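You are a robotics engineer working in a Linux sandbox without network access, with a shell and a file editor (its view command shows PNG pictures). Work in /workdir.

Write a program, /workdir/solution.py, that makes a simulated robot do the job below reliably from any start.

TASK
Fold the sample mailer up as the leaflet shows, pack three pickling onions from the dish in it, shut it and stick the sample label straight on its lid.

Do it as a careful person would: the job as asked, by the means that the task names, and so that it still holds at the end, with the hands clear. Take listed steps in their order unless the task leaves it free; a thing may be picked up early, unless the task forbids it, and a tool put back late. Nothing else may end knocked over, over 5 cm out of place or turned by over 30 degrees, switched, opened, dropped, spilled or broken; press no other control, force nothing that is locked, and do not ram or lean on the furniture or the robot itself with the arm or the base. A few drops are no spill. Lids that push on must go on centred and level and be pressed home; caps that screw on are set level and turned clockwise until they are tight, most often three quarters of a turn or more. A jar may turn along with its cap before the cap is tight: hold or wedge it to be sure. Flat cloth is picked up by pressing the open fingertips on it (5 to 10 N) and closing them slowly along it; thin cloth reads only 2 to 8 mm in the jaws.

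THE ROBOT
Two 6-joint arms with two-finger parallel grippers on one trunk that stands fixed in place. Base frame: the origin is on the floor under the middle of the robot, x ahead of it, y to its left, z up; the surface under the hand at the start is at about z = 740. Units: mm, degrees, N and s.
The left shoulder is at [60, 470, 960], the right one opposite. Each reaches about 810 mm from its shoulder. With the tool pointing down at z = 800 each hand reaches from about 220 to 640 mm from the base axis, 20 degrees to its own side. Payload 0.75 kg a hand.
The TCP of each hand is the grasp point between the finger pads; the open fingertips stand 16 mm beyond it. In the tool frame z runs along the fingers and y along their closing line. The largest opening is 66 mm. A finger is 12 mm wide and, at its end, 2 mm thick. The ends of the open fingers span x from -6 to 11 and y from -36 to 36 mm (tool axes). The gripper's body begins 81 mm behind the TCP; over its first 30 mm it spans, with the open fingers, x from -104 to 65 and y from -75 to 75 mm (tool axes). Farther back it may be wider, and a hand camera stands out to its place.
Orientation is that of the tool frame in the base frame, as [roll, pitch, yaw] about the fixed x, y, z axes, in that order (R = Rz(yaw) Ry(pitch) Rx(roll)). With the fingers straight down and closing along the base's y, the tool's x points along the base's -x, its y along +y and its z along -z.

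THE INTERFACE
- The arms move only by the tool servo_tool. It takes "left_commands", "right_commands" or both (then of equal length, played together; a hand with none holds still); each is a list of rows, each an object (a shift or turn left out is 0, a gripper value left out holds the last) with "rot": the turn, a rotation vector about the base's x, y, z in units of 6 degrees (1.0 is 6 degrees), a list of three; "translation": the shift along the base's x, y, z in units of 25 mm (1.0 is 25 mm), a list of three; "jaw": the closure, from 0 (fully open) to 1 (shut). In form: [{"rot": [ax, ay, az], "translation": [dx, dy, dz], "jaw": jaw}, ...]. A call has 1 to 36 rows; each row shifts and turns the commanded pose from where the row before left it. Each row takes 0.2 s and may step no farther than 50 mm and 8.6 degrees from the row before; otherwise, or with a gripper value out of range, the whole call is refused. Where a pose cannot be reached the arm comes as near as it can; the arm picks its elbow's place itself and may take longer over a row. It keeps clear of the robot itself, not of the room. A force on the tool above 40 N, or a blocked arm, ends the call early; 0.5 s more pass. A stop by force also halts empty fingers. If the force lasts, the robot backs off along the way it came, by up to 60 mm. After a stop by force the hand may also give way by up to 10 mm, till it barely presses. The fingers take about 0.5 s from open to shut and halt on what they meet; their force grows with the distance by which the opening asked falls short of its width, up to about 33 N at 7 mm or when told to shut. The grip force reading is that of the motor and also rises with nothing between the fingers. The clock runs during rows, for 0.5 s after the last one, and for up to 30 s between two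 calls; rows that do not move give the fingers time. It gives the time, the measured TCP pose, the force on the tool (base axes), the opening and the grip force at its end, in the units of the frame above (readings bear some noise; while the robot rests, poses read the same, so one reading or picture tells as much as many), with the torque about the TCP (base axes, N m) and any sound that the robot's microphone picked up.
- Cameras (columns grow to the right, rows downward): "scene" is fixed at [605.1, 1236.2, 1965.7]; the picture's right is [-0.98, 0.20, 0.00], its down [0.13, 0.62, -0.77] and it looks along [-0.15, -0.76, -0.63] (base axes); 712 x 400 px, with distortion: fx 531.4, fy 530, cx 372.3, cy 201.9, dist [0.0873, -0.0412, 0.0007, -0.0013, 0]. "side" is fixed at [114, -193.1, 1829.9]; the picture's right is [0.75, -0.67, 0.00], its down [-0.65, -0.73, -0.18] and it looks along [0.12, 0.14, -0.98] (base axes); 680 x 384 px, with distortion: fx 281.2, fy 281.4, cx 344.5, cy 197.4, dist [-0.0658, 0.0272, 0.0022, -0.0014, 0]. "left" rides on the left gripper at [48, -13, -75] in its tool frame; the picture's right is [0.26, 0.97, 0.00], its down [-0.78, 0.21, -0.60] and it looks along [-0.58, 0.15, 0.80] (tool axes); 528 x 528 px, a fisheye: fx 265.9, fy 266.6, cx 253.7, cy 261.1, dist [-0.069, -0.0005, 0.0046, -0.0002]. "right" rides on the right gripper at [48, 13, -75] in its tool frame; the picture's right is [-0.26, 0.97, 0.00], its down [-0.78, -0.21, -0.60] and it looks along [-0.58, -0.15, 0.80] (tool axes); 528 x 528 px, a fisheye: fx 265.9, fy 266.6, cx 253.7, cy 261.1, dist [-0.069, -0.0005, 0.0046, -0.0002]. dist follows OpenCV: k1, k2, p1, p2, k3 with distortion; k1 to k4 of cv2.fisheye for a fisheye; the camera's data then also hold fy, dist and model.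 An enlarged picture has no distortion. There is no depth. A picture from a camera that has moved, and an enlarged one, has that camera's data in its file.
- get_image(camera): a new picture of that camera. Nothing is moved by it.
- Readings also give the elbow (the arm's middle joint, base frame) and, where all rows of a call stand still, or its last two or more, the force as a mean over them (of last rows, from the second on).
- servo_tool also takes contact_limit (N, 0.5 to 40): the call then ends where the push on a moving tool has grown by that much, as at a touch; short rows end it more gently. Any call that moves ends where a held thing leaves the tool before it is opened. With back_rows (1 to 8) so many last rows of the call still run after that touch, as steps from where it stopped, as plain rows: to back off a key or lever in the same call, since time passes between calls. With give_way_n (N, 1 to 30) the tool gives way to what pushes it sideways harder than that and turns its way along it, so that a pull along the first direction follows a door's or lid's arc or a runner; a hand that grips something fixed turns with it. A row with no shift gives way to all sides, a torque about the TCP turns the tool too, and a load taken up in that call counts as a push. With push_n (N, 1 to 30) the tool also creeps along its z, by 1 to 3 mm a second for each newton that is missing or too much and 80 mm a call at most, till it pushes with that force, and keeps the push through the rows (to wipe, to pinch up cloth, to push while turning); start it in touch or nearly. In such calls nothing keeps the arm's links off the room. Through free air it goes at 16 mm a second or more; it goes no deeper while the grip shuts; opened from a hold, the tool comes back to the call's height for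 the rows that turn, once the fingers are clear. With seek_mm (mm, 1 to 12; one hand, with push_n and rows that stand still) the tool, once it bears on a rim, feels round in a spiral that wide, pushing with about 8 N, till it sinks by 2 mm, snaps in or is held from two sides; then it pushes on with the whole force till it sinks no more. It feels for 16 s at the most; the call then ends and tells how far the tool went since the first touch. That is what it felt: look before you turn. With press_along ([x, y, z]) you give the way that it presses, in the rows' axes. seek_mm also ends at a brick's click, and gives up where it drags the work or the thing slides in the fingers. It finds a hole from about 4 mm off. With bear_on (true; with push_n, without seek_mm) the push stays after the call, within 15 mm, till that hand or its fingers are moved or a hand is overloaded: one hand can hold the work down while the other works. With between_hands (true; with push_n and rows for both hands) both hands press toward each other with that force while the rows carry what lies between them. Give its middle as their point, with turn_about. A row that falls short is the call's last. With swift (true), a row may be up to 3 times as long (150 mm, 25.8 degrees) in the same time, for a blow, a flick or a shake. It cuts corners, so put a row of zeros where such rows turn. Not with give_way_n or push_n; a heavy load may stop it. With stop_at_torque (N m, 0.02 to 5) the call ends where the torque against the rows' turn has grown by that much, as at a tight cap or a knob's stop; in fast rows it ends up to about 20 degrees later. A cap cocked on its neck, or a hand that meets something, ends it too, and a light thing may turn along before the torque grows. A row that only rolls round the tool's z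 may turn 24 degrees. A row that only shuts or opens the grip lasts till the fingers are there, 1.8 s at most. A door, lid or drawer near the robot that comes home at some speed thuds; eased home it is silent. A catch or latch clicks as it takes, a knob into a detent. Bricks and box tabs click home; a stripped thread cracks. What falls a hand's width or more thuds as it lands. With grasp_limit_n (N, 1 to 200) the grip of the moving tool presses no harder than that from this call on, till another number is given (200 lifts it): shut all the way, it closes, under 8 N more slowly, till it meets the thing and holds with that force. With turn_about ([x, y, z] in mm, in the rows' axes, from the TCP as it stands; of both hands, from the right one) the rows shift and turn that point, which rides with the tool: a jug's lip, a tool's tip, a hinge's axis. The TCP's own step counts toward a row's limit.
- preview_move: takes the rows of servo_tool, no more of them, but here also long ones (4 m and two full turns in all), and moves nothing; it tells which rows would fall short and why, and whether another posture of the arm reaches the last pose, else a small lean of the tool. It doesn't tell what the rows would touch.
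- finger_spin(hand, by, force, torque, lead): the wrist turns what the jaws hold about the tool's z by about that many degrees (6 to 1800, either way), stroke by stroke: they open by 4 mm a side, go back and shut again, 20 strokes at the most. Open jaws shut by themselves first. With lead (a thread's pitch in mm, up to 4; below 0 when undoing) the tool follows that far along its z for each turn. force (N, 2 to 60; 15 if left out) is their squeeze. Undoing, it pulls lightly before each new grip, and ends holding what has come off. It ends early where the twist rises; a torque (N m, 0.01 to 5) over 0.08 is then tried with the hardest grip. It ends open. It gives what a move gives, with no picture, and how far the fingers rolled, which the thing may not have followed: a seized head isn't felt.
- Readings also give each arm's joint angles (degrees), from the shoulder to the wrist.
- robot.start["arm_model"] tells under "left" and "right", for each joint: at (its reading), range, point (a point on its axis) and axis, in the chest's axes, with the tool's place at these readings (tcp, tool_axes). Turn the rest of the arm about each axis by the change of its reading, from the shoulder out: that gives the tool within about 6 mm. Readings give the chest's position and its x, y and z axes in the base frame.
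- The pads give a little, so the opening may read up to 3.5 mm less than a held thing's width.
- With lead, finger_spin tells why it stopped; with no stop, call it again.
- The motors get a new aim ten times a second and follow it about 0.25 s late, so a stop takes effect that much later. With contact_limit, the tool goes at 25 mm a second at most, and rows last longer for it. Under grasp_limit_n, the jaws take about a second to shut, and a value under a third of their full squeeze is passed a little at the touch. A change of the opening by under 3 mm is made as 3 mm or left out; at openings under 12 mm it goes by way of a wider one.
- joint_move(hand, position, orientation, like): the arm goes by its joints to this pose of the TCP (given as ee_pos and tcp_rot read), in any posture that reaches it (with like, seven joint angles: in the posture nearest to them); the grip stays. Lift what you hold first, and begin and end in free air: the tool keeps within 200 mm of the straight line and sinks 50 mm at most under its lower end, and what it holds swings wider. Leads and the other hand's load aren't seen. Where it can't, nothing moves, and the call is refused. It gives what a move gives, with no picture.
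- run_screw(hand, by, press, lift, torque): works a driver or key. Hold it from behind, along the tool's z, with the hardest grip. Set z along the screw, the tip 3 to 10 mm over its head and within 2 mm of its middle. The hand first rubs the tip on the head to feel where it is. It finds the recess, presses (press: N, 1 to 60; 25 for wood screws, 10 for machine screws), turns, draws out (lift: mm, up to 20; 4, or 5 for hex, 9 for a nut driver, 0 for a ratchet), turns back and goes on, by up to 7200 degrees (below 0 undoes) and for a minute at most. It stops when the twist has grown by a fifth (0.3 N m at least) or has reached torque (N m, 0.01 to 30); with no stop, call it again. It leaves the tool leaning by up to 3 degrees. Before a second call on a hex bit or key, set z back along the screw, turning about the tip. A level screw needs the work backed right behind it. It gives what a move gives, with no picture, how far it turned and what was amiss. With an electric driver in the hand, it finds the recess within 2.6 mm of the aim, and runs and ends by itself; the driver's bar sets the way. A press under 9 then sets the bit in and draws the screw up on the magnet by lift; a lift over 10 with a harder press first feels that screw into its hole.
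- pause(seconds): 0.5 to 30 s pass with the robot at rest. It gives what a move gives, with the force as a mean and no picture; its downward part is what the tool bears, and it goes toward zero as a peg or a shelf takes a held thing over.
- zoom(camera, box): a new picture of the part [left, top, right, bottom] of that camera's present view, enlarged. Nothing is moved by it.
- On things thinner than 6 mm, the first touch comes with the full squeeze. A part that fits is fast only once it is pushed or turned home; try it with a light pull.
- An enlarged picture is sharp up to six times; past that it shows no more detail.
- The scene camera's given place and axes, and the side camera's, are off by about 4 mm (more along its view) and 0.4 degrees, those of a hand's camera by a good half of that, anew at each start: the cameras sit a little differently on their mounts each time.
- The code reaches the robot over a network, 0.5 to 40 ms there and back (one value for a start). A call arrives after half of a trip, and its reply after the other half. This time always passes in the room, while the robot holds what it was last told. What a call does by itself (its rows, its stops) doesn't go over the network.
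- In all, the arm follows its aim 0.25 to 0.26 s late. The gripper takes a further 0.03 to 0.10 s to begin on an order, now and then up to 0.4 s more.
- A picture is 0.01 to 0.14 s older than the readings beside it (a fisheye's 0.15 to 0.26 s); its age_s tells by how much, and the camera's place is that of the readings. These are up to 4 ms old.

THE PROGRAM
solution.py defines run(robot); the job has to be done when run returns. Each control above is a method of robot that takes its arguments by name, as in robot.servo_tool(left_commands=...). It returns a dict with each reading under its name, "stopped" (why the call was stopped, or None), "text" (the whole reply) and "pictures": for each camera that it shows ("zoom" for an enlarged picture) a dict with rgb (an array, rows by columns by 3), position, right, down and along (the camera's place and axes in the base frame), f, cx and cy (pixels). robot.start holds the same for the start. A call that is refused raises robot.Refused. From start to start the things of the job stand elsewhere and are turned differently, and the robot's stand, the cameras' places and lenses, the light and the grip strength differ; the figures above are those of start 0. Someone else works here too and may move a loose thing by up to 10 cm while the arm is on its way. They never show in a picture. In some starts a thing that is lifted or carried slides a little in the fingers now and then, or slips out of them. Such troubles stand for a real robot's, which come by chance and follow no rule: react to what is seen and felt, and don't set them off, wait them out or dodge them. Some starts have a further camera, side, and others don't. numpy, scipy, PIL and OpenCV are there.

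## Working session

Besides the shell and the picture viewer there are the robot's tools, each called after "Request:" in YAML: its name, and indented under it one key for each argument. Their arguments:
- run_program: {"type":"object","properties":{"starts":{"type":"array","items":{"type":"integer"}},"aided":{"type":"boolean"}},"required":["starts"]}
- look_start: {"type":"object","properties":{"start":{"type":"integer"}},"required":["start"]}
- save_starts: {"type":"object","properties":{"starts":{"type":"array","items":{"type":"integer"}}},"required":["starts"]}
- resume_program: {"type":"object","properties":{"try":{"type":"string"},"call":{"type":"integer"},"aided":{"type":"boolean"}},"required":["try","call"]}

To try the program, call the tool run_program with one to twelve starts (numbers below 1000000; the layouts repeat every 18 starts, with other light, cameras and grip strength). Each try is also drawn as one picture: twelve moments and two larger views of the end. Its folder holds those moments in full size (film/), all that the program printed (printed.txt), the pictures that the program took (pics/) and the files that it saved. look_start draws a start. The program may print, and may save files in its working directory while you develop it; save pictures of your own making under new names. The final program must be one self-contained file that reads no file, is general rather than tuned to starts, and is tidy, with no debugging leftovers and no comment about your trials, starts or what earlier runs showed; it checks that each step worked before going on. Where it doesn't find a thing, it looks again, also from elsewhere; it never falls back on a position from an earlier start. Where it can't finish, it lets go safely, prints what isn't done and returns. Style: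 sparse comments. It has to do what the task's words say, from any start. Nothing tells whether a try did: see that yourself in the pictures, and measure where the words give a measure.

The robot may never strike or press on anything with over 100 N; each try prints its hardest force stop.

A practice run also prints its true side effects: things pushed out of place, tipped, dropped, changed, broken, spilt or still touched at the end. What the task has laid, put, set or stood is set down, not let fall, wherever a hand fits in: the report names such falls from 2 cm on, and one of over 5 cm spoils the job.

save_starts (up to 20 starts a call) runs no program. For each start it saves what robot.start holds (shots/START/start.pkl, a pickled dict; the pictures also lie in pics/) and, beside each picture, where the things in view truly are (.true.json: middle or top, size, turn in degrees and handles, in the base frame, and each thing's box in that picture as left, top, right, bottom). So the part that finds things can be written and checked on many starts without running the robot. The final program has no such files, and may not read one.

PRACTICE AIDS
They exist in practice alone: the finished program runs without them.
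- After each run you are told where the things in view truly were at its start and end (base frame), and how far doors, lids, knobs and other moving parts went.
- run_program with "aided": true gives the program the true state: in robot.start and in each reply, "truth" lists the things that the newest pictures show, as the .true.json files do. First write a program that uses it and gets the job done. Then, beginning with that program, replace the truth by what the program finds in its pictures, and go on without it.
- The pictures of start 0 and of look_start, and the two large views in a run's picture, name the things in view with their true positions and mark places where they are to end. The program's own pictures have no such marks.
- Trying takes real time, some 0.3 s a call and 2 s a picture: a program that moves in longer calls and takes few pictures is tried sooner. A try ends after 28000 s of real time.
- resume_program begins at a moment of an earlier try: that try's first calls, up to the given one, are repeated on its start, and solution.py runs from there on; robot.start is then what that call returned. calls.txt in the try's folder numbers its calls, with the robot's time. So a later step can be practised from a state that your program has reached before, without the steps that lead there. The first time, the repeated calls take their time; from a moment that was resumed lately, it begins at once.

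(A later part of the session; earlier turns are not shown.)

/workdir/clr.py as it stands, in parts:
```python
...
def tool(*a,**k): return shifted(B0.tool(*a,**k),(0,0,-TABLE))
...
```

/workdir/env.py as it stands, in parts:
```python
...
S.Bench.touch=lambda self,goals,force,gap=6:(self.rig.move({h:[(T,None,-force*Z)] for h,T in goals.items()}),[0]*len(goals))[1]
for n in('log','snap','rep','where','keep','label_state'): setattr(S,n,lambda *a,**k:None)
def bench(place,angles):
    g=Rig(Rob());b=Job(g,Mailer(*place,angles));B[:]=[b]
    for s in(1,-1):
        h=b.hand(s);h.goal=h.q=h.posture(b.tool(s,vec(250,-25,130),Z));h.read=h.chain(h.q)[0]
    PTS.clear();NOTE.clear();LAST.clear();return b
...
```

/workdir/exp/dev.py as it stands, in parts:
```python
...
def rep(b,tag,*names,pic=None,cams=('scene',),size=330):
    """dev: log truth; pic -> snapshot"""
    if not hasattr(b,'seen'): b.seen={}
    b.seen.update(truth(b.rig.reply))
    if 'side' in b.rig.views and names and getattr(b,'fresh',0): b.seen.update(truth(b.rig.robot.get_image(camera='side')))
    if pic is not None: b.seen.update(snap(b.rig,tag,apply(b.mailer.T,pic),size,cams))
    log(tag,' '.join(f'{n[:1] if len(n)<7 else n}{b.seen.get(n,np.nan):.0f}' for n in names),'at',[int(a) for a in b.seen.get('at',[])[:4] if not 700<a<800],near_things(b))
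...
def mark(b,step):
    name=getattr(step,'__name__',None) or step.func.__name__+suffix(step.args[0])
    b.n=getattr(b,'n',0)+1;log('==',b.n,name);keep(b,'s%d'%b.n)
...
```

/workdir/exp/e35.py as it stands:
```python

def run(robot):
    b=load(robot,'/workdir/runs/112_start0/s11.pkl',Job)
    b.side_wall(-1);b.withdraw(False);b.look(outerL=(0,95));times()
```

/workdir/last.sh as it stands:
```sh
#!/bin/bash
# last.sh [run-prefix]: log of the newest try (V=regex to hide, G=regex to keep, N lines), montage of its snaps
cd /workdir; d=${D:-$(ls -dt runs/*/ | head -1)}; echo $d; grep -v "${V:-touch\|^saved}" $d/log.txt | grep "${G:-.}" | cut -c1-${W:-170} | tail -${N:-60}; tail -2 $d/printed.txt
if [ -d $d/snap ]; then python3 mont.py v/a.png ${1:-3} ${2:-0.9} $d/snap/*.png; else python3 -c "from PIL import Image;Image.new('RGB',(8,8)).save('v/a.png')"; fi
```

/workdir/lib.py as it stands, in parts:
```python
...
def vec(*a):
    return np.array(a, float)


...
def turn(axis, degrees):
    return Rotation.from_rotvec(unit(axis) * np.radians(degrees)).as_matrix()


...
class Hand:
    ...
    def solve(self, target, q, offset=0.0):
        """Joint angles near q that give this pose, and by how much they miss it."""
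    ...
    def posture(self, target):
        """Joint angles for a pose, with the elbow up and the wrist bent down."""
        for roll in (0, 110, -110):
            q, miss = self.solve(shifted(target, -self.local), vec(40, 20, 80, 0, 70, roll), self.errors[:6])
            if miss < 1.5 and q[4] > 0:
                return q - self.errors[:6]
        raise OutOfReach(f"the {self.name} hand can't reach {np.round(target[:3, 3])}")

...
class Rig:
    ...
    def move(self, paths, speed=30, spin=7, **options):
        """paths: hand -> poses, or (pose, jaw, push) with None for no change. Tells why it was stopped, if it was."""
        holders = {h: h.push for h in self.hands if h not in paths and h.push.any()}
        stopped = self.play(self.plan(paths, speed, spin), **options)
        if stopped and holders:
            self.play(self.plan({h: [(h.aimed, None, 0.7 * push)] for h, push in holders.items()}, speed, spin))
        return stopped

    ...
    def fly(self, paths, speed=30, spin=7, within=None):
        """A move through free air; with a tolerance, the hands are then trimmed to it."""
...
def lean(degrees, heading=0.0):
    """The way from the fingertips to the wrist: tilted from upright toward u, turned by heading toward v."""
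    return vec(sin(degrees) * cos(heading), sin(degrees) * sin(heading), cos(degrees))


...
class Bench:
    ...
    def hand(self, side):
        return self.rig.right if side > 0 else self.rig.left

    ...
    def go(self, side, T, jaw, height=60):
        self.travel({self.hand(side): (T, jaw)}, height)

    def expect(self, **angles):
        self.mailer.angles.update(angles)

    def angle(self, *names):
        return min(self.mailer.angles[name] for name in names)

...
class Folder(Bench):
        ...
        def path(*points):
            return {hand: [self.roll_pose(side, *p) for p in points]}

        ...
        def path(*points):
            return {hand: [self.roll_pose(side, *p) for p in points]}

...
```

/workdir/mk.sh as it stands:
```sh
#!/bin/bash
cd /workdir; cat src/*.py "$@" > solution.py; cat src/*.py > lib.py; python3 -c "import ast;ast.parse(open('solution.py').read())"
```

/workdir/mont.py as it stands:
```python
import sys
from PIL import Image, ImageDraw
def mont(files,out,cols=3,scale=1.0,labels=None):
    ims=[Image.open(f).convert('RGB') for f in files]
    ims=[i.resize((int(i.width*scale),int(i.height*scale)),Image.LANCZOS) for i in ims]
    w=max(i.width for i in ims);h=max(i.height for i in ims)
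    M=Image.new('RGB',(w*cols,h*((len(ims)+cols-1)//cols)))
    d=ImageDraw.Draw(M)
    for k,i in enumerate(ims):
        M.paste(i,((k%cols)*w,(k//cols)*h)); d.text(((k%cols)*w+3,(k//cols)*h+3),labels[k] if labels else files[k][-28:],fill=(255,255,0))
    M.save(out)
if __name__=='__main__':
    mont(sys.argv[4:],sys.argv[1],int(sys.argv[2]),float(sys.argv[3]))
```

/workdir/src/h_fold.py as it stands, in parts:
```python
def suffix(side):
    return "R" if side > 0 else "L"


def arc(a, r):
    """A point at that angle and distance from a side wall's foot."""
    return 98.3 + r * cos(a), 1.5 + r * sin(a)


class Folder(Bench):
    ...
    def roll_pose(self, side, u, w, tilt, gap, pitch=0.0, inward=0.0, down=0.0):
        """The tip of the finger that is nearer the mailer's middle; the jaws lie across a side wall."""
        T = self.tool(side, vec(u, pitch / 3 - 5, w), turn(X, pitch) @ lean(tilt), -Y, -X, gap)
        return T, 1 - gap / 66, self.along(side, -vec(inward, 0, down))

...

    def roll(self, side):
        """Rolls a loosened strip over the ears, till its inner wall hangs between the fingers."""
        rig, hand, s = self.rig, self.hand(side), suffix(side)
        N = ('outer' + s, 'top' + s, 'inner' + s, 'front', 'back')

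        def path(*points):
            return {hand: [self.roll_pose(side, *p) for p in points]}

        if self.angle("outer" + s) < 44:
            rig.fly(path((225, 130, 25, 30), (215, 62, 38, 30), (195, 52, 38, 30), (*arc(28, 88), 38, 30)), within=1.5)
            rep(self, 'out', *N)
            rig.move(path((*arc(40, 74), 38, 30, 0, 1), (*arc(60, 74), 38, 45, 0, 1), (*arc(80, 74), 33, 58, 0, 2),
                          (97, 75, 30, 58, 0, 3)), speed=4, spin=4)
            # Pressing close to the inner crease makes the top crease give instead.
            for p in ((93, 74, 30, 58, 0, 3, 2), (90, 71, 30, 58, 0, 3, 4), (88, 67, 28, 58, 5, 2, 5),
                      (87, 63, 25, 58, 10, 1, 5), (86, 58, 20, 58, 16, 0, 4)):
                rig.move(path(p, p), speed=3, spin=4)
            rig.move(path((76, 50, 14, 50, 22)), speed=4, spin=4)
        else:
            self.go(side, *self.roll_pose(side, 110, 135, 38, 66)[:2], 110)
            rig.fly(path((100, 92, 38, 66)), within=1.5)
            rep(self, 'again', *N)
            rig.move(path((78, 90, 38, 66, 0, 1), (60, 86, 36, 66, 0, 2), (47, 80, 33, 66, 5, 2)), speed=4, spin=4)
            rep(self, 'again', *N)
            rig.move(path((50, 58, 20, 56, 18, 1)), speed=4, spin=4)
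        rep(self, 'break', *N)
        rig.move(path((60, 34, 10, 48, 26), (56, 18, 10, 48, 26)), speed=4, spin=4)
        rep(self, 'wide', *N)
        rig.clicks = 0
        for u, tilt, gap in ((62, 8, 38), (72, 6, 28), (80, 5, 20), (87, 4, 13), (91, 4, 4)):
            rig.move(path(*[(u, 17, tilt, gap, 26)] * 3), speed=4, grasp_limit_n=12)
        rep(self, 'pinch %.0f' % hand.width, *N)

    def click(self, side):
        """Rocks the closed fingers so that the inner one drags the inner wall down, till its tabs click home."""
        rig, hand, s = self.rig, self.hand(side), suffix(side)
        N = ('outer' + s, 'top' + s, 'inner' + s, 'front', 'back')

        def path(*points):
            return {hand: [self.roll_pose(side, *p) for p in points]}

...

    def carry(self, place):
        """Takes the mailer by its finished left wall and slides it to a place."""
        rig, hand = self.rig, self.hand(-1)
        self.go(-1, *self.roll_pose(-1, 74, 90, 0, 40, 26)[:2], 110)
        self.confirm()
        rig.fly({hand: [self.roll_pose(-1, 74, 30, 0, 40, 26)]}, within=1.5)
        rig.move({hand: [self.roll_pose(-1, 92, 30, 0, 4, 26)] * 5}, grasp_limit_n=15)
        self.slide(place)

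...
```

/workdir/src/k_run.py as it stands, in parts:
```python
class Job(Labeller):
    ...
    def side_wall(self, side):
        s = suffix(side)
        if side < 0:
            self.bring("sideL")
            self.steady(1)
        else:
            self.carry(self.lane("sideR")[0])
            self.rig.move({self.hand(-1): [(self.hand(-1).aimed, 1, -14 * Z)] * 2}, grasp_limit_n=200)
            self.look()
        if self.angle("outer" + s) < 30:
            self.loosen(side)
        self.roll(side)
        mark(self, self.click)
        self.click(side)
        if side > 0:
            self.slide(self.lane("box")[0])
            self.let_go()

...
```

```bash
cd /workdir && sed -i "s/for n in('log','snap','rep','where','keep','label_state')/for n in('log','snap','rep','where','keep','label_state','mark')/" env.py && cat > /tmp/k.py <<'E'
import sys;sys.path.insert(0,'/workdir')
from env import *
for side,places in((-1,[(380,-70),(380,35)]),(1,[(385,0),(385,90)])):
  for pl in places:
    b=bench((*pl,-90),E_);h=b.hand(side);print(side,pl)
    for u,w,tilt,pitch in((225,130,25,12),(195,52,38,12),(110,75,33,12),(88,67,28,20),(76,50,14,35),(56,20,10,43),(91,13,0,43)):
        T=b.tool(side,vec(u,(pitch-12)*1.25,w),turn(X,pitch)@lean(tilt),Y,-X,40)
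        try: print('   ',u,w,tilt,pitch,h.posture(T).round())
        except Exception as e: print('   ',e)
print(h.range)
E
python3 /tmp/k.py; cat clr.py | head -40
```

```text
-1 (380, -70)
    225 130 25 12 [  37.   11.  119.   28.   29. -163.]
    195 52 38 12 [ 35.  27. 122.  92.  24. 133.]
    the left hand can't reach [375.  66. 816.]
    88 67 28 20 [  52.   32.  102.   14.   13. -136.]
    76 50 14 35 [ 60.  38.  94. -55.  26. -69.]
    56 20 10 43 [ 64.  48.  87. -69.  34. -55.]
    91 13 0 43 [ 64.  48.  86. -63.  44. -69.]
-1 (380, 35)
    the left hand can't reach [375. 285. 875.]
    195 52 38 12 [ 18.  22. 132.  88.  32. 121.]
    110 75 33 12 [ 34.  20. 123.  70.  22. 154.]
    88 67 28 20 [ 41.  22. 121.  66.  10. 162.]
    76 50 14 35 [ 52.  28. 117. -85.  17. -44.]
    56 20 10 43 [ 57.  37. 111. -97.  28. -29.]
    91 13 0 43 [ 57.  37. 111. -83.  35. -50.]
1 (385, 0)
    the right hand can't reach [ 380. -250.  875.]
    195 52 38 12 [ 24.  24. 129.  89.  30. 125.]
    110 75 33 12 [ 38.  23. 117.  64.  21. 164.]
    the right hand can't reach [ 388. -113.  810.]
    76 50 14 35 [ 54.  31. 109. -72.  19. -55.]
    56 20 10 43 [ 59.  40. 103. -87.  29. -39.]
    91 13 0 43 [ 59.  40. 103. -75.  37. -58.]
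1 (385, 90)
    225 130 25 12 [  39.   13.  115.   26.   29. -159.]
    195 52 38 12 [ 37.  28. 118.  89.  23. 138.]
    110 75 33 12 [  48.   31.  102.   44.   20. -168.]
    88 67 28 20 [  53.   34.   97.   10.   15. -131.]
    76 50 14 35 [ 61.  41.  89. -51.  28. -73.]
    56 20 10 43 [ 64.  51.  80. -65.  36. -61.]
    91 13 0 43 [ 64.  51.  80. -59.  46. -73.]
[[-175.  175.]
 [-104.   70.]
 [   2.  178.]
 [-175.  175.]
 [-105.  126.]
 [-175.  175.]]
from lib import *
np.set_printoptions(precision=1,suppress=True,linewidth=200)
BODY={'rail':((-25,-77,-112),(25,77,-82)),'cam':((40,-25,-100),(65,25,-75)),'lump':((-104,-27,-150),(-30,27,-105)),'wrist':((-35,-35,-235),(35,35,-112))}
def boxes(gap):
    B=dict(BODY)
    for k,z in enumerate(range(6,-80,-11)):
        d=16-z+5;hx=min(29,7+d*.27)
        for s in (1,-1):
            a,b=gap/2+d*.06,gap/2+2+d*.38
            B[f'f{k}{"+-"[s<0]}']=((2-hx,min(s*a,s*b),z-11),(2+hx,max(s*a,s*b),z))
    return list(B),np.array([b[0] for b in B.values()],float),np.array([b[1] for b in B.values()],float)
def _pts(lo,hi,step=14):
    g=np.stack(np.meshgrid(*[np.linspace(a,b,max(2,int((b-a)/step)+1)) for a,b in zip(lo,hi)],indexing='ij'),-1).reshape(-1,3)
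    return g[np.any((g==lo)|(g==hi),1)]
_c={}
def body(gap):
    gap=round(gap)
    if gap not in _c:
        n,lo,hi=boxes(gap);_c[gap]=(n,lo,hi,np.vstack([_pts(a,b) for a,b in zip(lo,hi)]),np.vstack([_pts(a,b) for a,b in zip(lo[:4],hi[:4])]))
    return _c[gap]
G=np.mgrid[-240:240:12,-125:295:12,0:1].reshape(3,-1).T.astype(float)
PP={n:np.vstack([G[in_outline(n,G)],EDGE_AT[EDGE_PANEL==k][::2]]) for k,n in enumerate(PANELS)}
def cloud(states,skip=()):
    P=[];N=[]
    for a in states:
        a={k+s if k+s in PANELS else k:v for k,v in a.items() for s in 'LR'}
        for n,F in panel_frames(a).items():
            if n in skip: continue
            p=apply(F,PP[n]);p=p[p[:,2]>4]
            P.append(p);N+= [n]*len(p)
    return np.vstack(P),N
def dist(T,gap,P,first=0,last=99):
    n,lo,hi,_,_=body(gap)
    if not len(P): return 999,'',0
    q=apply(inv(T),P)[:,None];d=np.maximum(lo[first:last]-q,q-hi[first:last]);d=np.linalg.norm(np.maximum(d,0),axis=2)+np.minimum(d.max(2),0)
    i,j=np.unravel_index(d.argmin(),d.shape);return d[i,j],n[first+j],i
def clear(T,gap,C,x0,other=None,fingers=True,room=265):
    """T in the mailer frame (yaw -90). list of (clearance, what)"""
    A=apply(T,body(gap)[3]);Bd=apply(T,body(gap)[4]);out=[]
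    d,p,i=dist(T,gap,C[0],0,99 if fingers else 4)
```

```bash
cd /workdir && python3 - <<'E'
s=open('src/h_fold.py').read()
a=s.index('    def roll(self, side):');b=s.index('    def carry(self, place):')
new='''    def roll(self, side):
        """Rolls a loosened strip over the ears once, which leaves it curled."""
        rig, hand, s = self.rig, self.hand(side), suffix(side)
        N = ('outer' + s, 'top' + s, 'inner' + s, 'front', 'back')

        def path(*points):
            return {hand: [self.roll_pose(side, *p) for p in points]}

        rig.fly(path((225, 130, 25, 30), (215, 62, 38, 30), (195, 52, 38, 30), (*arc(28, 88), 38, 30)))
        rep(self, 'out', *N)
        rig.move(path((*arc(40, 74), 38, 30, 0, 1), (*arc(60, 74), 38, 45, 0, 1), (*arc(80, 74), 33, 58, 0, 2), (97, 75, 30, 58, 0, 3),
                      (90, 71, 30, 58, 0, 3, 4), (88, 67, 28, 58, 5, 2, 5), (86, 58, 20, 58, 16, 0, 4), (76, 50, 14, 50, 22),
                      (60, 34, 10, 48, 26), (58, 22, 10, 46, 26)), speed=4, spin=4)
        rep(self, 'wide', *N)
        rig.move(path(*[(u, 22, 6, gap, 26) for u, gap in ((66, 36), (74, 28), (80, 21), (84, 17), (84, 17), (84, 17))]))
        rep(self, 'pinch %.0f' % hand.width, *N)
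        rig.move(path(*[(76, 22, 4, 36, 26)] * 2, (76, 60, 4, 40, 26), (76, 110, 4, 40, 26)), speed=12)
        rep(self, 'off', *N)
        self.expect(**{"outer" + s: 50, "top" + s: 38, "inner" + s: 62})

    def click(self, side):
        """Closes a curled strip between the fingers and presses its ridge with the palm, till the tabs click home."""
        rig, hand, s = self.rig, self.hand(side), suffix(side)
        N = ('outer' + s, 'top' + s, 'inner' + s, 'front', 'back')

        def at(u, v, w, tilt, gap, down=0.0):
            return self.tool(side, vec(u, v, w), turn(X, 43) @ lean(tilt), Y, -X, gap), 1 - gap / 66, -down * Z

        self.go(side, *at(118, 5, 135, 44, 66)[:2], 110)
        rig.fly({hand: [at(112, 5, 89, 44, 66)]}, within=2)
        for p in ((72, 5, 88, 44, 66), (54, 8, 84, 44, 66), (48, 18, 62, 22, 58), (54, 32, 36, 8, 48), (60, 39, 24, 3, 42)):
            rig.move({hand: [at(*p)]}, speed=6, spin=4)
            rep(self, 'again %s' % (self.mailer.T[:3, :3].T @ (hand.T - hand.aimed)[:3, 3]), *N)
        rig.clicks = 0
        rig.move({hand: [at(100 - gap, 39, 24, 0, gap) for gap in (35, 28, 22, 17, 17, 17)]})
        rep(self, 'pinch %.0f' % hand.width, *N)
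        for w in (20, 17, 14, 11, 8):
            rig.move({hand: [at(83, 39, w, 0, 17)]})
            rep(self, 'down %.1f %s' % (w + (hand.T - hand.aimed)[2, 3], hand.force), *N)
            if (hand.T - hand.aimed)[2, 3] > 4:
                break
        w += (hand.T - hand.aimed)[2, 3]
        for down in (6, 10, 14):
            rig.move({hand: [at(90, 39, w - 2, 0, 0, down)] * 6}, grasp_limit_n=10)
            rep(self, 'palm %.1f %.1f %s' % (hand.width, w - 2 + (hand.T - hand.aimed)[2, 3], hand.force), *N, pic=(side * 90, 0, 50), size=150)
            if rig.clicks:
                break
        rig.move({hand: [at(80, 39, 24, 0, 32)] * 4 + [at(80, 10, 95, 0, 32)]}, speed=8, grasp_limit_n=200)
        rep(self, 'off', *N)
        self.expect(**{"outer" + s: 90, "top" + s: 82, "inner" + s: 98})

'''
open('src/h_fold.py','w').write(s[:a]+new+s[b:])
s=open('src/k_run.py').read()
s=s.replace("""        self.roll(side)
        mark(self, self.click)""","""        if self.angle("outer" + s) < 44:
            self.roll(side)
        mark(self, self.click)""")
open('src/k_run.py','w').write(s)
E
./mk.sh exp/dev.py exp/e35.py; LIM=8 python3 env.py mid sideL sideR; python3 env.py corners sideL sideR
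```

```text
  ! roll hands 7
  ! roll hands 2
sideL XclickL
sideR XclickR
sideL   XclickL     XclickL     XclickL     XclickL     XclickL     XclickL     XclickL     XclickL    
sideR   XclickR     XclickR     XclickR     XclickR     12/7        XclickR     XclickR     XclickR    
```

```bash
cd /workdir && cat > /tmp/k.py <<'E'
import sys;sys.path.insert(0,'/workdir')
from env import *
for side,places in((-1,[(380,-70),(380,35)]),(1,[(385,0),(385,90)])):
  for pl in places:
    b=bench((*pl,-90),E_);h=b.hand(side);print(side,pl)
    for P in (43,55):
      q=None
      for u,v,w,tilt,gap in((91,39,13,0,10),(54,32,36,8,48),(48,18,62,22,58),(50,12,74,33,62),(54,8,84,44,66),(112,5,89,44,66),(118,5,135,44,66)):
        T=b.tool(side,vec(u,v,w),turn(X,43+(P-43)*min(1,tilt/22))@lean(tilt),Y,-X,gap)
        q,m=h.solve(T,h.posture(T) if q is None else q)
        print('   ',u,w,tilt,q.round(),round(m),end=' |')
      print()
E
python3 /tmp/k.py | sed 's/\.//g; s/  */ /g'
```

```text
-1 (380, -70)
 91 13 0 [ 65 50 82 -60 45 -72] 0 | 54 36 8 [ 65 46 87 -65 37 -61] 0 | 48 62 22 [ 63 39 99 -92 23 -24] 0 | 50 74 33 [ 59 37 107 -138 19 27] 0 | 54 84 44 [ 55 37 111 -172 26 69] 18 | 112 89 44 [ 50 31 124 -172 33 73] 41 | 118 135 44 [ 49 23 125 -172 27 76] 46 |
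 91 13 0 [ 65 50 82 -60 45 -72] 0 | 54 36 8 [ 66 46 88 -73 40 -52] 0 | 48 62 22 [ 66 43 101 -111 36 2] 0 | 50 74 33 [ 63 41 108 -140 34 36] 0 | 54 84 44 [ 58 40 112 -168 39 64] 0 | 112 89 44 [ 53 35 124 -172 45 69] 10 | 118 135 44 [ 53 26 127 -172 39 69] 10 |
-1 (380, 35)
 91 13 0 [ 58 38 108 -80 36 -53] 0 | 54 36 8 [ 58 34 112 -89 30 -38] 0 | 48 62 22 [ 55 29 122 -130 23 10] 0 | 50 74 33 [ 50 28 127 -169 28 51] 0 | 54 84 44 [ 44 30 132 -172 40 75] 63 | 112 89 44 [ 35 26 142 -172 47 75] 90 | 118 135 44 [ 34 15 145 -172 40 80] 101 |
 91 13 0 [ 58 38 108 -80 36 -53] 0 | 54 36 8 [ 59 35 113 -97 34 -29] 0 | 48 62 22 [ 59 34 124 -135 40 24] 0 | 50 74 33 [ 54 33 129 -160 44 52] 0 | 54 84 44 [ 47 34 132 -172 52 71] 31 | 112 89 44 [ 39 31 142 -172 59 72] 58 | 118 135 44 [ 38 20 145 -172 51 75] 64 |
1 (385, 0)
 91 13 0 [ 60 42 100 -72 38 -60] 0 | 54 36 8 [ 60 38 104 -80 32 -47] 0 | 48 62 22 [ 57 32 114 -118 22 -1] 0 | 50 74 33 [ 53 31 120 -162 24 46] 0 | 54 84 44 [ 48 32 125 -172 35 74] 51 | 112 89 44 [ 40 28 136 -172 42 76] 76 | 118 135 44 [ 39 18 138 -172 35 80] 85 |
 91 13 0 [ 60 42 100 -72 38 -60] 0 | 54 36 8 [ 61 39 105 -88 35 -37] 0 | 48 62 22 [ 61 37 116 -128 38 18] 0 | 50 74 33 [ 56 35 122 -155 40 48] 0 | 54 84 44 [ 51 36 125 -172 47 70] 19 | 112 89 44 [ 44 33 136 -172 54 72] 43 | 118 135 44 [ 43 22 138 -172 46 74] 47 |
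1 (385, 90)
 91 13 0 [ 65 53 75 -57 47 -76] 0 | 54 36 8 [ 65 49 80 -61 39 -65] 0 | 48 62 22 [ 63 41 94 -84 23 -32] 0 | 50 74 33 [ 60 39 101 -131 17 19] 0 | 54 84 44 [ 56 39 107 -172 24 67] 12 | 112 89 44 [ 51 33 119 -172 30 72] 36 | 118 135 44 [ 51 25 121 -172 24 75] 40 |
 91 13 0 [ 65 53 75 -57 47 -76] 0 | 54 36 8 [ 66 49 81 -69 41 -57] 0 | 48 62 22 [ 66 45 96 -106 35 -3] 0 | 50 74 33 [ 63 43 103 -136 32 32] 0 | 54 84 44 [ 59 42 108 -165 36 63] 0 | 112 89 44 [ 54 37 120 -172 42 68] 4 | 118 135 44 [ 54 28 122 -172 36 67] 4 |
```

```bash
cd /workdir && python3 - <<'E'
s=open('src/h_fold.py').read()
a=s.index('        self.go(side, *at(118, 5, 135');b=s.index('        rig.clicks = 0')
new='''        self.go(side, *at(104, 10, 125, 20, 56)[:2], 110)
        rig.fly({hand: [at(100, 10, 92, 24, 56)]}, within=2)
        for p in ((97, 10, 68, 24, 56), (78, 10, 69, 26, 56), (66, 10, 71, 26, 56), (51, 12, 69, 26, 56), (50, 22, 52, 15, 54), (54, 32, 36, 8, 48), (60, 39, 24, 3, 42)):
            rig.move({hand: [at(*p)]}, speed=6, spin=4)
            rep(self, 'again %s' % (self.mailer.T[:3, :3].T @ (hand.T - hand.aimed)[:3, 3]), *N)
'''
open('src/h_fold.py','w').write(s[:a]+new+s[b:])
E
./mk.sh exp/dev.py exp/e35.py; LIM=8 python3 env.py mid sideL sideR; python3 env.py corners sideL sideR
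```

```text
  ! roll hands 7
  ! roll hands 2
  ! click l:rail-innerL -2, hands 0
  ! click l:rail-innerL -9, hands -5
  ! click hands -11
  ! click l:rail-innerL -11
  ! click l:rail-innerL -13
  ! click l:rail-innerL -15
sideL 25/18
  ! click r:rail-innerR -1
  ! click r:rail-innerR -11
  ! click r:rail-innerR -13
  ! click r:rail-innerR -15
  ! click r:rail-innerR -16
sideR 29/19
sideL   22/16       3/22        36/15       23/23       22/13       3/12        36/11       23/14      
sideR   8/15        27/15       27/17       41/13       8/24        27/17       27/23       41/15      
```

```bash
cd /workdir && for p in "36,-5,23,-15,0.5" "40,5,20,-15,0.6" "40,0,20,-25,0.8" "42,10,18,-25,0.8"; do IFS=, read u v l h c <<< "$p"; sed -i "s/self.hold(side, ([-0-9]*, [-0-9]*), lean([0-9]*, [-0-9]*), vec([0-9.]*, 1, 0), height=90)$/self.hold(side, ($u, $v), lean($l, $h), vec($c, 1, 0), height=90)/" src/h_fold.py; ./mk.sh exp/dev.py exp/e35.py; echo "== $p"; LIM=14 python3 env.py mid sideL walls earsR| grep -v "^  ! click l:rail-innerL -[0-9]*$"; done
```

```text
== 36,-5,23,-15,0.5
  ! steady>hold>go r:cam-lid 13
  ! steady>hold>land r:cam-lid 11
  ! roll hands 9
  ! roll hands 4
  ! click l:rail-innerL 13
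  ! click l:rail-innerL -2, hands 6
  ! click l:rail-innerL -9, hands -2
  ! click hands 5
sideL 25/18
  ! steady>hold>land l:rail-frontearL 11
  ! right_up>straddle_back>go>rise l:rail-front 13
  ! right_up>straddle_back r:rail-wingR 14
  ! right_up r:rail-wingR 8
  ! right_up l:cam-lid 11
walls 22/23
  ! steady>hold>go l:cam-lid 13
  ! steady>hold>land l:cam-lid 11
  ! ear r:lump-wingR 8
  ! ear r:rail-wingR 10
  ! ear r:rail-wingR 7, r:cam-frontearR 14, r:lump-wingR 7
earsR 35/21
== 40,5,20,-15,0.6
  ! steady>hold>go>cross r:cam-lid 6
  ! steady>hold>go r:cam-lid 2
  ! click l:rail-innerL 13
  ! click l:rail-innerL -9, hands 9
  ! park>cross r:cam-wingR 11, r:rail-tuck 5
sideL 25/18
  ! steady>hold>land l:rail-frontearL 14
  ! right_up>straddle_back r:rail-wingR 14
  ! right_up r:rail-wingR 8
  ! right_up l:cam-lid 1
  ! park>rise l:cam-tuck 7
walls 22/23
  ! steady>hold>go>cross l:cam-lid 6
  ! steady>hold>go l:cam-lid 2
  ! ear r:lump-wingR 8
  ! ear r:rail-wingR 10
  ! ear r:rail-wingR 7, r:cam-frontearR 14, r:lump-wingR 7
  ! park>rise l:cam-tuck 7
earsR 35/21
== 40,0,20,-25,0.8
  ! steady>hold>go r:cam-lid 14
  ! steady>hold>land r:cam-wingR 11
  ! roll hands 14
  ! click l:rail-innerL 13
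  ! click l:rail-innerL -9, hands 9
  ! click hands 3
  ! lift_off r:cam-lid 12
sideL 25/18
  ! steady>hold>land l:rail-frontearL 13
  ! right_up>go hands 9
  ! right_up>straddle_back>go>rise l:rail-front 13
  ! right_up>straddle_back r:rail-wingR 14
  ! right_up r:rail-wingR 8
  ! right_up l:cam-lid 12
  ! lift_off l:cam-wingL 13
walls 22/23
  ! steady>hold>go l:cam-wingL 13
  ! steady>hold>land l:cam-lid 12
  ! ear r:lump-wingR 8
  ! ear r:rail-wingR 10
  ! ear r:rail-wingR 7, r:cam-frontearR 14, r:lump-wingR 7
  ! lift_off l:cam-wingL 13
earsR 35/21
== 42,10,18,-25,0.8
  ! steady>hold>go>cross r:cam-lid 6
  ! steady>hold>go r:cam-wingR 3
  ! steady>hold>land r:cam-lid 2
  ! roll hands 9
  ! roll hands 7
  ! click l:rail-innerL 13, hands 12
  ! click l:rail-innerL -2, hands 10
  ! click hands 0
  ! lift_off r:cam-wingR 2
  ! park>cross r:cam-tuck 8
sideL 25/18
  ! steady>hold>land l:rail-frontearL 14
  ! right_up>go hands 10
  ! right_up hands 7
  ! right_up>straddle_back r:rail-wingR 14
  ! right_up r:rail-wingR 8
  ! right_up l:cam-lid 0
  ! lift_off l:cam-wingL 1
  ! park>cross l:cam-tuck 9
walls 22/23
  ! steady>hold>go>cross l:cam-tuck 13, l:cam-wingL 6
  ! steady>hold>go l:cam-lid 5, l:cam-wingL 2
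  ! steady>hold>land l:cam-lid 0
  ! ear r:lump-wingR 8
  ! ear r:rail-wingR 10
  ! ear r:rail-wingR 7, r:cam-frontearR 14, r:lump-wingR 7
  ! lift_off l:cam-wingL 1
  ! park>cross l:cam-tuck 9
earsR 35/21
```

```bash
cd /workdir && sed -i "s/self.hold(side, ([-0-9]*, [-0-9]*), lean([0-9]*, [-0-9]*), vec([0-9.]*, 1, 0), height=90)$/self.hold(side, (39, -5), lean(23, -15), vec(0.5, 1, 0), height=90)/" src/h_fold.py && python3 - <<'E'
s=open('src/h_fold.py').read()
s=s.replace("(50, 22, 52, 15, 54), (54, 32, 36, 8, 48), (60, 39, 24, 3, 42))","(52, 22, 52, 17, 52), (57, 32, 36, 11, 45), (62, 39, 24, 8, 40))")
s=s.replace("at(100 - gap, 39, 24, 0, gap)","at(100 - gap, 39, 24, 5, gap)").replace("at(83, 39, w, 0, 17)","at(83, 39, w, 4, 17)").replace("at(90, 39, w - 2, 0, 0, down)","at(95, 39, w - 2, 4, 0, down)")
s=s.replace("[at(80, 39, 24, 0, 32)] * 4 + [at(80, 10, 95, 0, 32)]","[at(82, 39, 24, 4, 26)] * 4 + [at(82, 10, 95, 4, 26)]")
s=s.replace("(60, 34, 10, 48, 26), (58, 22, 10, 46, 26))","(60, 34, 13, 48, 26), (59, 22, 12, 45, 26))").replace("(u, 22, 6, gap, 26)","(u, 22, 8, gap, 26)").replace("[(76, 22, 4, 36, 26)] * 2, (76, 60, 4, 40, 26), (76, 110, 4, 40, 26)","[(76, 22, 8, 36, 26)] * 2, (76, 60, 12, 40, 26), (82, 110, 15, 40, 26)")
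open('src/h_fold.py','w').write(s)
E
./mk.sh exp/dev.py exp/e35.py; LIM=14 python3 env.py mid sideL | grep -v "^  ! click l:rail-innerL -[0-9]*$"
```

```text
  ! steady>hold>go r:cam-lid 13
  ! steady>hold>land r:cam-lid 11
  ! roll hands 11
  ! click l:rail-innerL 13
  ! click l:rail-innerL -10, hands 10
  ! click hands 5
sideL 25/17
```

Request:
resume_program:
  try: "112_start0"
  call: 529
  aided: true

```text
start 0: the program ran to its end; ended at 826 s after 95 calls; force stops 0; side effects: none; picture: runs/115_start0/film.png
truly, at the start (base frame, mm): sample mailer middle [288.0, 25.0, 741.0], turned -59.0 degrees; pickling onion middle [442.0, 295.0, 763.0], turned -97.0 degrees; sample mailer inside top [292.0, 27.0, 743.0], turned -59.0 degrees; pickling onion middle [291.0, 313.0, 764.0], turned -97.0 degrees; pickling onion middle [366.0, 299.0, 765.0], turned -97.0 degrees; sample label middle [315.0, -438.0, 815.0], turned -63.0 degrees; sample mailer right outer wall middle [356.0, -88.0, 741.0], turned to -0.0 degrees (shut 90.0, open 0.0); sample mailer right wall top middle [374.0, -118.0, 741.0], turned to 0.0 degrees (shut 90.0, open 0.0); sample mailer right front ear middle [275.0, -124.0, 741.0], turned to -0.0 degrees (shut 90.0, open 0.0); sample mailer right inner wall middle [392.0, -149.0, 741.0], turned to 0.0 degrees (shut 90.0, open 0.0); sample mailer right back ear middle [425.0, -33.0, 741.0], turned to 0.0 degrees (shut 90.0, open 0.0); dish middle [366.0, 304.0, 749.0], turned -97.0 degrees; sample mailer front wall middle [212.0, -21.0, 741.0], turned to 0.0 degrees (shut 90.0, open 0.0); sample mailer back wall middle [365.0, 71.0, 741.0], turned to -0.0 degrees (shut 90.0, open 0.0); sample mailer right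 lid wing middle [497.0, 20.0, 741.0], turned to 0.0 degrees (shut 90.0, open 0.0); sample mailer left lid wing middle [382.0, 211.0, 741.0], turned to 0.0 degrees (shut 90.0, open 0.0)
truly, at the end (base frame, mm): sample mailer middle [384.0, -27.0, 741.0], turned -91.0 degrees; pickling onion middle [442.0, 295.0, 763.0], turned -97.0 degrees; sample mailer inside top [388.0, -27.0, 743.0], turned -91.0 degrees; pickling onion middle [291.0, 313.0, 764.0], turned -97.0 degrees; pickling onion middle [366.0, 299.0, 765.0], turned -97.0 degrees; sample label middle [315.0, -438.0, 815.0], turned -63.0 degrees; sample mailer left wall top middle [386.0, 113.0, 795.0], turned to 39.1 degrees (shut 90.0, open 0.0); sample mailer right inner wall middle [381.0, -229.0, 742.0], turned to -0.2 degrees (shut 90.0, open 0.0); dish middle [366.0, 304.0, 749.0], turned -97.0 degrees; sample mailer left inner wall middle [385.0, 84.0, 811.0], turned to 67.9 degrees (shut 90.0, open 0.0); sample mailer right wall top middle [381.0, -194.0, 742.0], turned to 0.3 degrees (shut 90.0, open 0.0); sample mailer right lid wing middle [455.0, -139.0, 861.0], turned to -0.4 degrees (shut 90.0, open 0.0); sample mailer left lid wing middle [458.0, 83.0, 861.0], turned to -1.1 degrees (shut 90.0, open 0.0); label feeder middle [349.0, -420.0, 777.0], turned -63.0 degrees; sample mailer left outer wall middle [385.0, 92.0, 767.0], turned to 49.9 degrees (shut 90.0, open 0.0); sample mailer right outer wall middle [382.0, -158.0, 742.0], turned to 0.1 degrees (shut 90.0, open 0.0)
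truly, parts that move: sample mailer right outer wall turns from 90 (shut) to 0 (open) degrees: -0 at the start, -0 to 0.3 on the way, 0.1 at the end; sample mailer right wall top turns from 90 (shut) to 0 (open) degrees: 0 at the start, 0 to 0.4 on the way, 0.3 at the end; sample mailer right front ear turns from 90 (shut) to 0 (open) degrees: -0 at the start, -0 to 91.5 on the way, 91.4 at the end; sample mailer right inner wall turns from 90 (shut) to 0 (open) degrees: 0 at the start, -0.2 to 0 on the way, -0.2 at the end; sample mailer right back ear turns from 90 (shut) to 0 (open) degrees: 0 at the start, 0 to 79.8 on the way, 79.7 at the end; sample mailer front wall turns from 90 (shut) to 0 (open) degrees: 0 at the start, 0 to 81.9 on the way, 80.4 at the end; sample mailer back wall turns from 90 (shut) to 0 (open) degrees: -0 at the start, -0 to 88.5 on the way, 82 at the end; sample mailer right lid wing turns from 90 (shut) to 0 (open) degrees: 0 at the start, -0.5 to 0 on the way, -0.4 at the end
```

```bash
cd /workdir; N=70 W=200 ./last.sh 3 0.9
```

```text
runs/115_start0/
bring sideL [380.  -42.5 -90. ] [ 8.  27.5  4. ]
look1 confirm [378 -25 -90] err [-6.1 -0.4 -0.2] sup 365
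    edge err [-5.6  2.2 -0.2] w 66.0 g 0.6 [384, -25, 741, -90, 0] 
    seat err [-1.8  0.5 -0.1] w 60.1 g 3.3 [384, -25, 741, -90, 0] 
    top 52 True err [-7.2  1.  -3.6] w 52.1 g 3.1 [384, -25, 741, -90, 0] innerL=14 topL=14
    top err [-0.2 -2.6 -5.5] w 11.0 g 0.0 [384, -25, 741, -90, 0] innerL=2
look2 loosen [378 -26 -90] err [-5.5 -0.6 -0.3] sup 318 topL=1/-1~5 innerL=0/2~6
    edge err [-4.1  2.2 -0.2] w 66.0 g 0.1 [384, -25, 741, -90, 0] innerL=2
    seat err [-2.5 -0.3 -0.7] w 57.8 g 3.6 [384, -25, 741, -90, 0] innerL=2
    top 52 True err [-5.6 -0.3 -2.6] w 52.2 g 2.7 [384, -25, 741, -90, 0] innerL=18 topL=14
    top err [-3.1 -1.2 -5. ] w 13.8 g 1.3 [384, -25, 741, -90, 0] innerL=55 topL=19 outerL=12
look3 loosen [379 -26 -90] err [-5.4 -0.8 -0.3] sup 303 topL=2/4~5 innerL=26/24~6
swept o0 t13 i39 at [384, -25, -90] 
look4 loosen [379 -25 -90] err [-5.5 -0.2 -0.3] sup 309 outerL=33/nan~1 innerL=27/24~3
out o32 t6 i24 f80 b85 at [384, -25, -90] 
wide o88 t71 i73 f80 b82 at [384, -25, -90] hands 32
STOP stopped in row 6 (left hand): the held thing left the tool; the comman
pinch 16 o90 t67 i106 f81 b82 at [385, -26, -90] hands 34
off o90 t39 i56 f80 b82 at [385, -26, -90] 
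== 12 click
again [-1.4  0.4  1.9] o47 t47 i71 f80 b82 at [385, -25, -90] 
again [-2.7  1.8  0.6] o57 t47 i70 f81 b82 at [385, -25, -90] 
again [-4.9  1.5 -1. ] o70 t45 i65 f80 b82 at [385, -25, -90] 
again [-5.1  2.6 -1.1] o90 t40 i57 f80 b82 at [385, -25, -90] 
again [-2.8  1.6 -0.4] o90 t49 i70 f80 b82 at [385, -26, -91] 
again [-2.2  1.   0.2] o88 t56 i82 f80 b82 at [385, -26, -91] hands 33
again [-1.  -0.5  0.7] o88 t60 i89 f80 b82 at [385, -26, -91] l:rail-topL 4 hands 26
pinch 15 o90 t63 i110 f81 b82 at [385, -26, -91] l:rail-topL 8 hands 29
down 21.1 [-3.9  6.7  4.9] o90 t62 i110 f81 b82 at [385, -26, -91] l:rail-topL 5 hands 28
down 18.7 [-4.3  5.1  5.4] o90 t62 i110 f81 b82 at [385, -26, -91] l:rail-innerL 2 hands 29
down 17.9 [-6.2  8.8  9.3] o90 t62 i110 f81 b82 at [385, -26, -91] l:rail-topL 1 hands 29
down 17.8 [-8.  10.3 14.7] o90 t63 i109 f81 b82 at [385, -26, -91] l:rail-topL 1 hands 29
palm 9.4 15.9 [  8.6 -12.4   0.6] o90 t65 i115 f82 b82 at [385, -26, -91] l:rail-topL 1 hands 32
palm 9.2 15.8 [ 3.  -2.9 14. ] o90 t65 i115 f82 b82 at [385, -26, -91] l:rail-topL 1 hands 32
palm 9.2 15.8 [ 2.5 -2.6 21.3] o90 t65 i114 f82 b82 at [385, -26, -91] l:rail-topL 1 hands 32
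off o50 t39 i68 f80 b82 at [385, -26, -91] 
look5 run [379 -26 -91] err [-5.   1.  -0.1] sup 364 outerL=49/50~1 topL=82/39 innerL=98/68
TIMES 207 cpu 7 {'servo_tool': (69, 179), 'zoom': (13, 8), 'get_image': (10, 9), 'pause': (2, 5)}
```

View /workdir/v/a.png

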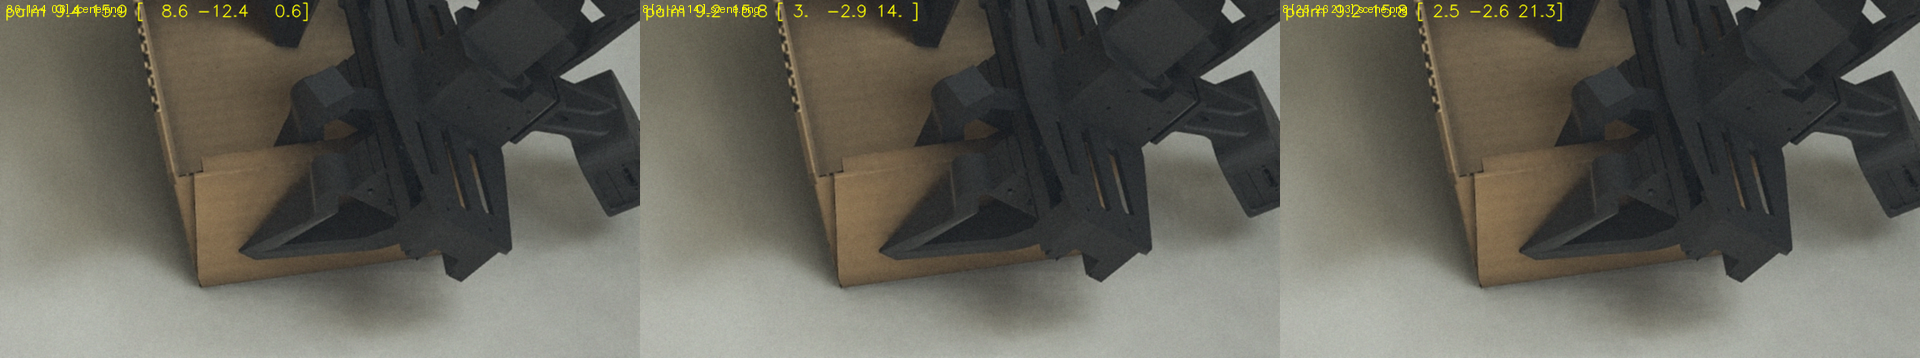

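```bash
cd /workdir
python3 - <<'E'
s=open('src/h_fold.py').read()
a=s.index('    def roll(self, side):');b=s.index('    def carry(self, place):')
new='''    def strip_path(self, side, *points):
        return {self.hand(side): [self.roll_pose(side, *p) for p in points]}

    def raise_strip(self, side):
        """Stands a side wall up against the ears, with the inner finger over its ridge."""
        rig, path, s = self.rig, partial(self.strip_path, side), suffix(side)
        N = ('outer' + s, 'top' + s, 'inner' + s, 'front', 'back')
        if self.angle("outer" + s) < 44:
            rig.fly(path((225, 130, 25, 30), (215, 62, 38, 30), (195, 52, 38, 30), (*arc(28, 88), 38, 30)))
            rep(self, 'out', *N)
            rig.move(path((*arc(40, 74), 38, 30, 0, 1), (*arc(60, 74), 40, 36, 0, 1), (*arc(80, 74), 44, 40, 0, 2),
                          (97, 76, 50, 40, 0, 2)), speed=4, spin=4)
        else:
            self.go(side, *self.roll_pose(side, 112, 125, 55, 66)[:2], 110)
            rig.fly(path((110, 92, 55, 66)))
            rig.move(path((66, 92, 55, 66, 0, 1), (80, 80, 57, 44, 0, 1)), speed=5)
        rep(self, 'up', *N)

    def press_ridge(self, side):
        """The finger's face folds the narrow top flat, which also pushes the ears down and pulls the walls square."""
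        rig, hand, path, s = self.rig, self.hand(side), partial(self.strip_path, side), suffix(side)
        N = ('outer' + s, 'top' + s, 'inner' + s, 'front', 'back')
        for p in ((86, 73, 58, 35, 0, 2, 1), (82, 67, 58, 35, 0, 2, 5), (82, 65, 58, 35, 0, 2, 10), (82, 64, 58, 35, 0, 2, 14), (82, 63, 58, 35, 0, 2, 17)):
            rig.move(path(p, p), speed=3, spin=4)
            rep(self, 'ridge %s %s' % (self.mailer.T[:3, :3].T @ (hand.T - hand.aimed)[:3, 3], hand.force), *N, pic=(side * 90, 0, 50) if p[-1] == 17 else None, size=150)
            if np.linalg.norm(hand.force) > 27:
                break

    def tuck_in(self, side):
        """Turns the inner wall down between the fingers and eases off, so that its tabs drop into their slots."""
        rig, hand, path, s = self.rig, self.hand(side), partial(self.strip_path, side), suffix(side)
        N = ('outer' + s, 'top' + s, 'inner' + s, 'front', 'back')
        for p in ((84, 65, 45, 46, 0, 2, 3), (84, 62, 28, 58, 5, 2, 3), (80, 55, 20, 58, 16, 0, 3), (74, 48, 14, 50, 22), (60, 34, 13, 48, 26), (59, 20, 12, 45, 26)):
            rig.move(path(p), speed=4, spin=4)
            rep(self, 'over', *N)
        rig.move(path(*[(u, 20, 8, gap, 26) for u, gap in ((66, 36), (74, 28), (80, 21), (84, 17), (84, 17))]))
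        rep(self, 'pinch %.0f' % hand.width, *N)
        rig.move(path(*[(94, 19, 4, 0, 26)] * 6), grasp_limit_n=12)
        rep(self, 'pinch %.0f' % hand.width, *N)
        rig.move(path(*[(94, 14, 4, 0, 26, 0, 6)] * 2), speed=3)
        rep(self, 'drag %.0f %s' % (hand.width, hand.force), *N)
        rig.move(path(*[(88, 14, 4, 14, 26)] * 3, *[(82, 16, 6, 26, 26)] * 2), grasp_limit_n=200)
        rep(self, 'eased %.0f' % hand.width, *N)
        rig.move(path((78, 30, 8, 36, 26), (78, 60, 12, 40, 26), (86, 115, 15, 40, 26)), speed=12)
        rep(self, 'off', *N)
        self.expect(**{"outer" + s: 90, "top" + s: 82, "inner" + s: 98})

    def roll(self, side):
        """Rolls a loosened strip over the ears till its tabs click home."""
        self.rig.clicks = 0
        for turn in range(4):
            self.raise_strip(side)
            self.press_ridge(side)
            if self.rig.clicks or turn == 2:
                break
            self.tuck_in(side)
        self.rig.move(self.strip_path(side, (82, 80, 58, 50), (100, 115, 50, 60)), speed=10)

'''
open('src/h_fold.py','w').write(s[:a]+new+s[b:])
s=open('src/k_run.py').read()
s=s.replace("""        if self.angle("outer" + s) < 44:
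            self.roll(side)
        mark(self, self.click)
        self.click(side)
""","""        self.roll(side)
""")
open('src/k_run.py','w').write(s)
E
./mk.sh exp/dev.py exp/e35.py; LIM=12 python3 env.py mid sideL sideR| sort | uniq -c | grep -v "rail-inner"; python3 env.py corners sideL sideR; ENV=1 python3 env.py mid sideL sideR
```

```text
      2   ! roll>tuck_in hands 11
      1   ! steady>hold>land r:cam-lid 11
      1 sideL 73/19
      1 sideR 84/21
sideL   57/18       67/22       77/20       80/24       57/13       67/12       77/13       80/14      
sideR   71/15       79/17       84/17       92/17       71/23       79/27       84/25       92/29      
sideL 73/19
    -1 22 -50:253 0:253
    -1 50 -50:265 0:265
    -1 79 -50:318 0:318
sideR 84/21
    1 22 -50:253 0:253
    1 50 -50:265 0:265
    1 79 -50:318 0:318
```

Request:
resume_program:
  try: "112_start0"
  call: 529
  aided: true

```text
start 0: the program ran to its end; ended at 857 s after 124 calls; force stops 3, the hardest at 40 N; side effects: none; picture: runs/116_start0/film.png
truly, at the start (base frame, mm): sample mailer middle [288.0, 25.0, 741.0], turned -59.0 degrees; pickling onion middle [442.0, 295.0, 763.0], turned -97.0 degrees; sample mailer inside top [292.0, 27.0, 743.0], turned -59.0 degrees; pickling onion middle [291.0, 313.0, 764.0], turned -97.0 degrees; pickling onion middle [366.0, 299.0, 765.0], turned -97.0 degrees; sample label middle [315.0, -438.0, 815.0], turned -63.0 degrees; sample mailer right outer wall middle [356.0, -88.0, 741.0], turned to -0.0 degrees (shut 90.0, open 0.0); sample mailer right wall top middle [374.0, -118.0, 741.0], turned to 0.0 degrees (shut 90.0, open 0.0); sample mailer right front ear middle [275.0, -124.0, 741.0], turned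 to -0.0 degrees (shut 90.0, open 0.0); sample mailer right inner wall middle [392.0, -149.0, 741.0], turned to 0.0 degrees (shut 90.0, open 0.0); sample mailer right back ear middle [425.0, -33.0, 741.0], turned to 0.0 degrees (shut 90.0, open 0.0); dish middle [366.0, 304.0, 749.0], turned -97.0 degrees; sample mailer front wall middle [212.0, -21.0, 741.0], turned to 0.0 degrees (shut 90.0, open 0.0); sample mailer back wall middle [365.0, 71.0, 741.0], turned to -0.0 degrees (shut 90.0, open 0.0); sample mailer right lid wing middle [497.0, 20.0, 741.0], turned to 0.0 degrees (shut 90.0, open 0.0); sample mailer left lid wing middle [382.0, 211.0, 741.0], turned to 0.0 degrees (shut 90.0, open 0.0)
truly, at the end (base frame, mm): sample mailer middle [383.0, -26.0, 741.0], turned -89.0 degrees; pickling onion middle [442.0, 295.0, 763.0], turned -97.0 degrees; sample mailer inside top [387.0, -26.0, 743.0], turned -89.0 degrees; pickling onion middle [291.0, 313.0, 764.0], turned -97.0 degrees; pickling onion middle [366.0, 299.0, 765.0], turned -97.0 degrees; sample label middle [315.0, -438.0, 815.0], turned -63.0 degrees; sample mailer left wall top middle [381.0, 102.0, 803.0], turned to 30.3 degrees (shut 90.0, open 0.0); sample mailer right inner wall middle [386.0, -228.0, 742.0], turned to -0.2 degrees (shut 90.0, open 0.0); dish middle [366.0, 304.0, 749.0], turned -97.0 degrees; sample mailer left inner wall middle [381.0, 73.0, 819.0], turned to 63.2 degrees (shut 90.0, open 0.0); sample mailer right wall top middle [385.0, -192.0, 742.0], turned to 0.3 degrees (shut 90.0, open 0.0); label feeder middle [349.0, -420.0, 777.0], turned -63.0 degrees; sample mailer left outer wall middle [381.0, 88.0, 771.0], turned to 62.7 degrees (shut 90.0, open 0.0);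 sample mailer right outer wall middle [385.0, -157.0, 742.0], turned to 0.3 degrees (shut 90.0, open 0.0); sample mailer left lid wing middle [489.0, 87.0, 850.0], turned to -1.0 degrees (shut 90.0, open 0.0); sample mailer right front ear middle [337.0, -121.0, 780.0], turned to 91.3 degrees (shut 90.0, open 0.0)
truly, parts that move: sample mailer right outer wall turns from 90 (shut) to 0 (open) degrees: -0 at the start, -0 to 0.7 on the way, 0.3 at the end; sample mailer right wall top turns from 90 (shut) to 0 (open) degrees: 0 at the start, 0 to 0.4 on the way, 0.3 at the end; sample mailer right front ear turns from 90 (shut) to 0 (open) degrees: -0 at the start, -0 to 91.5 on the way, 91.3 at the end; sample mailer right inner wall turns from 90 (shut) to 0 (open) degrees: 0 at the start, -0.2 to 0 on the way, -0.2 at the end; sample mailer right back ear turns from 90 (shut) to 0 (open) degrees: 0 at the start, 0 to 79.8 on the way, 79.5 at the end; sample mailer front wall turns from 90 (shut) to 0 (open) degrees: 0 at the start, 0 to 80.4 on the way, 64.6 at the end; sample mailer back wall turns from 90 (shut) to 0 (open) degrees: -0 at the start, -0 to 88.5 on the way, 64.8 at the end; sample mailer right lid wing turns from 90 (shut) to 0 (open) degrees: 0 at the start, -0.5 to 0 on the way, -0.5 at the end
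```

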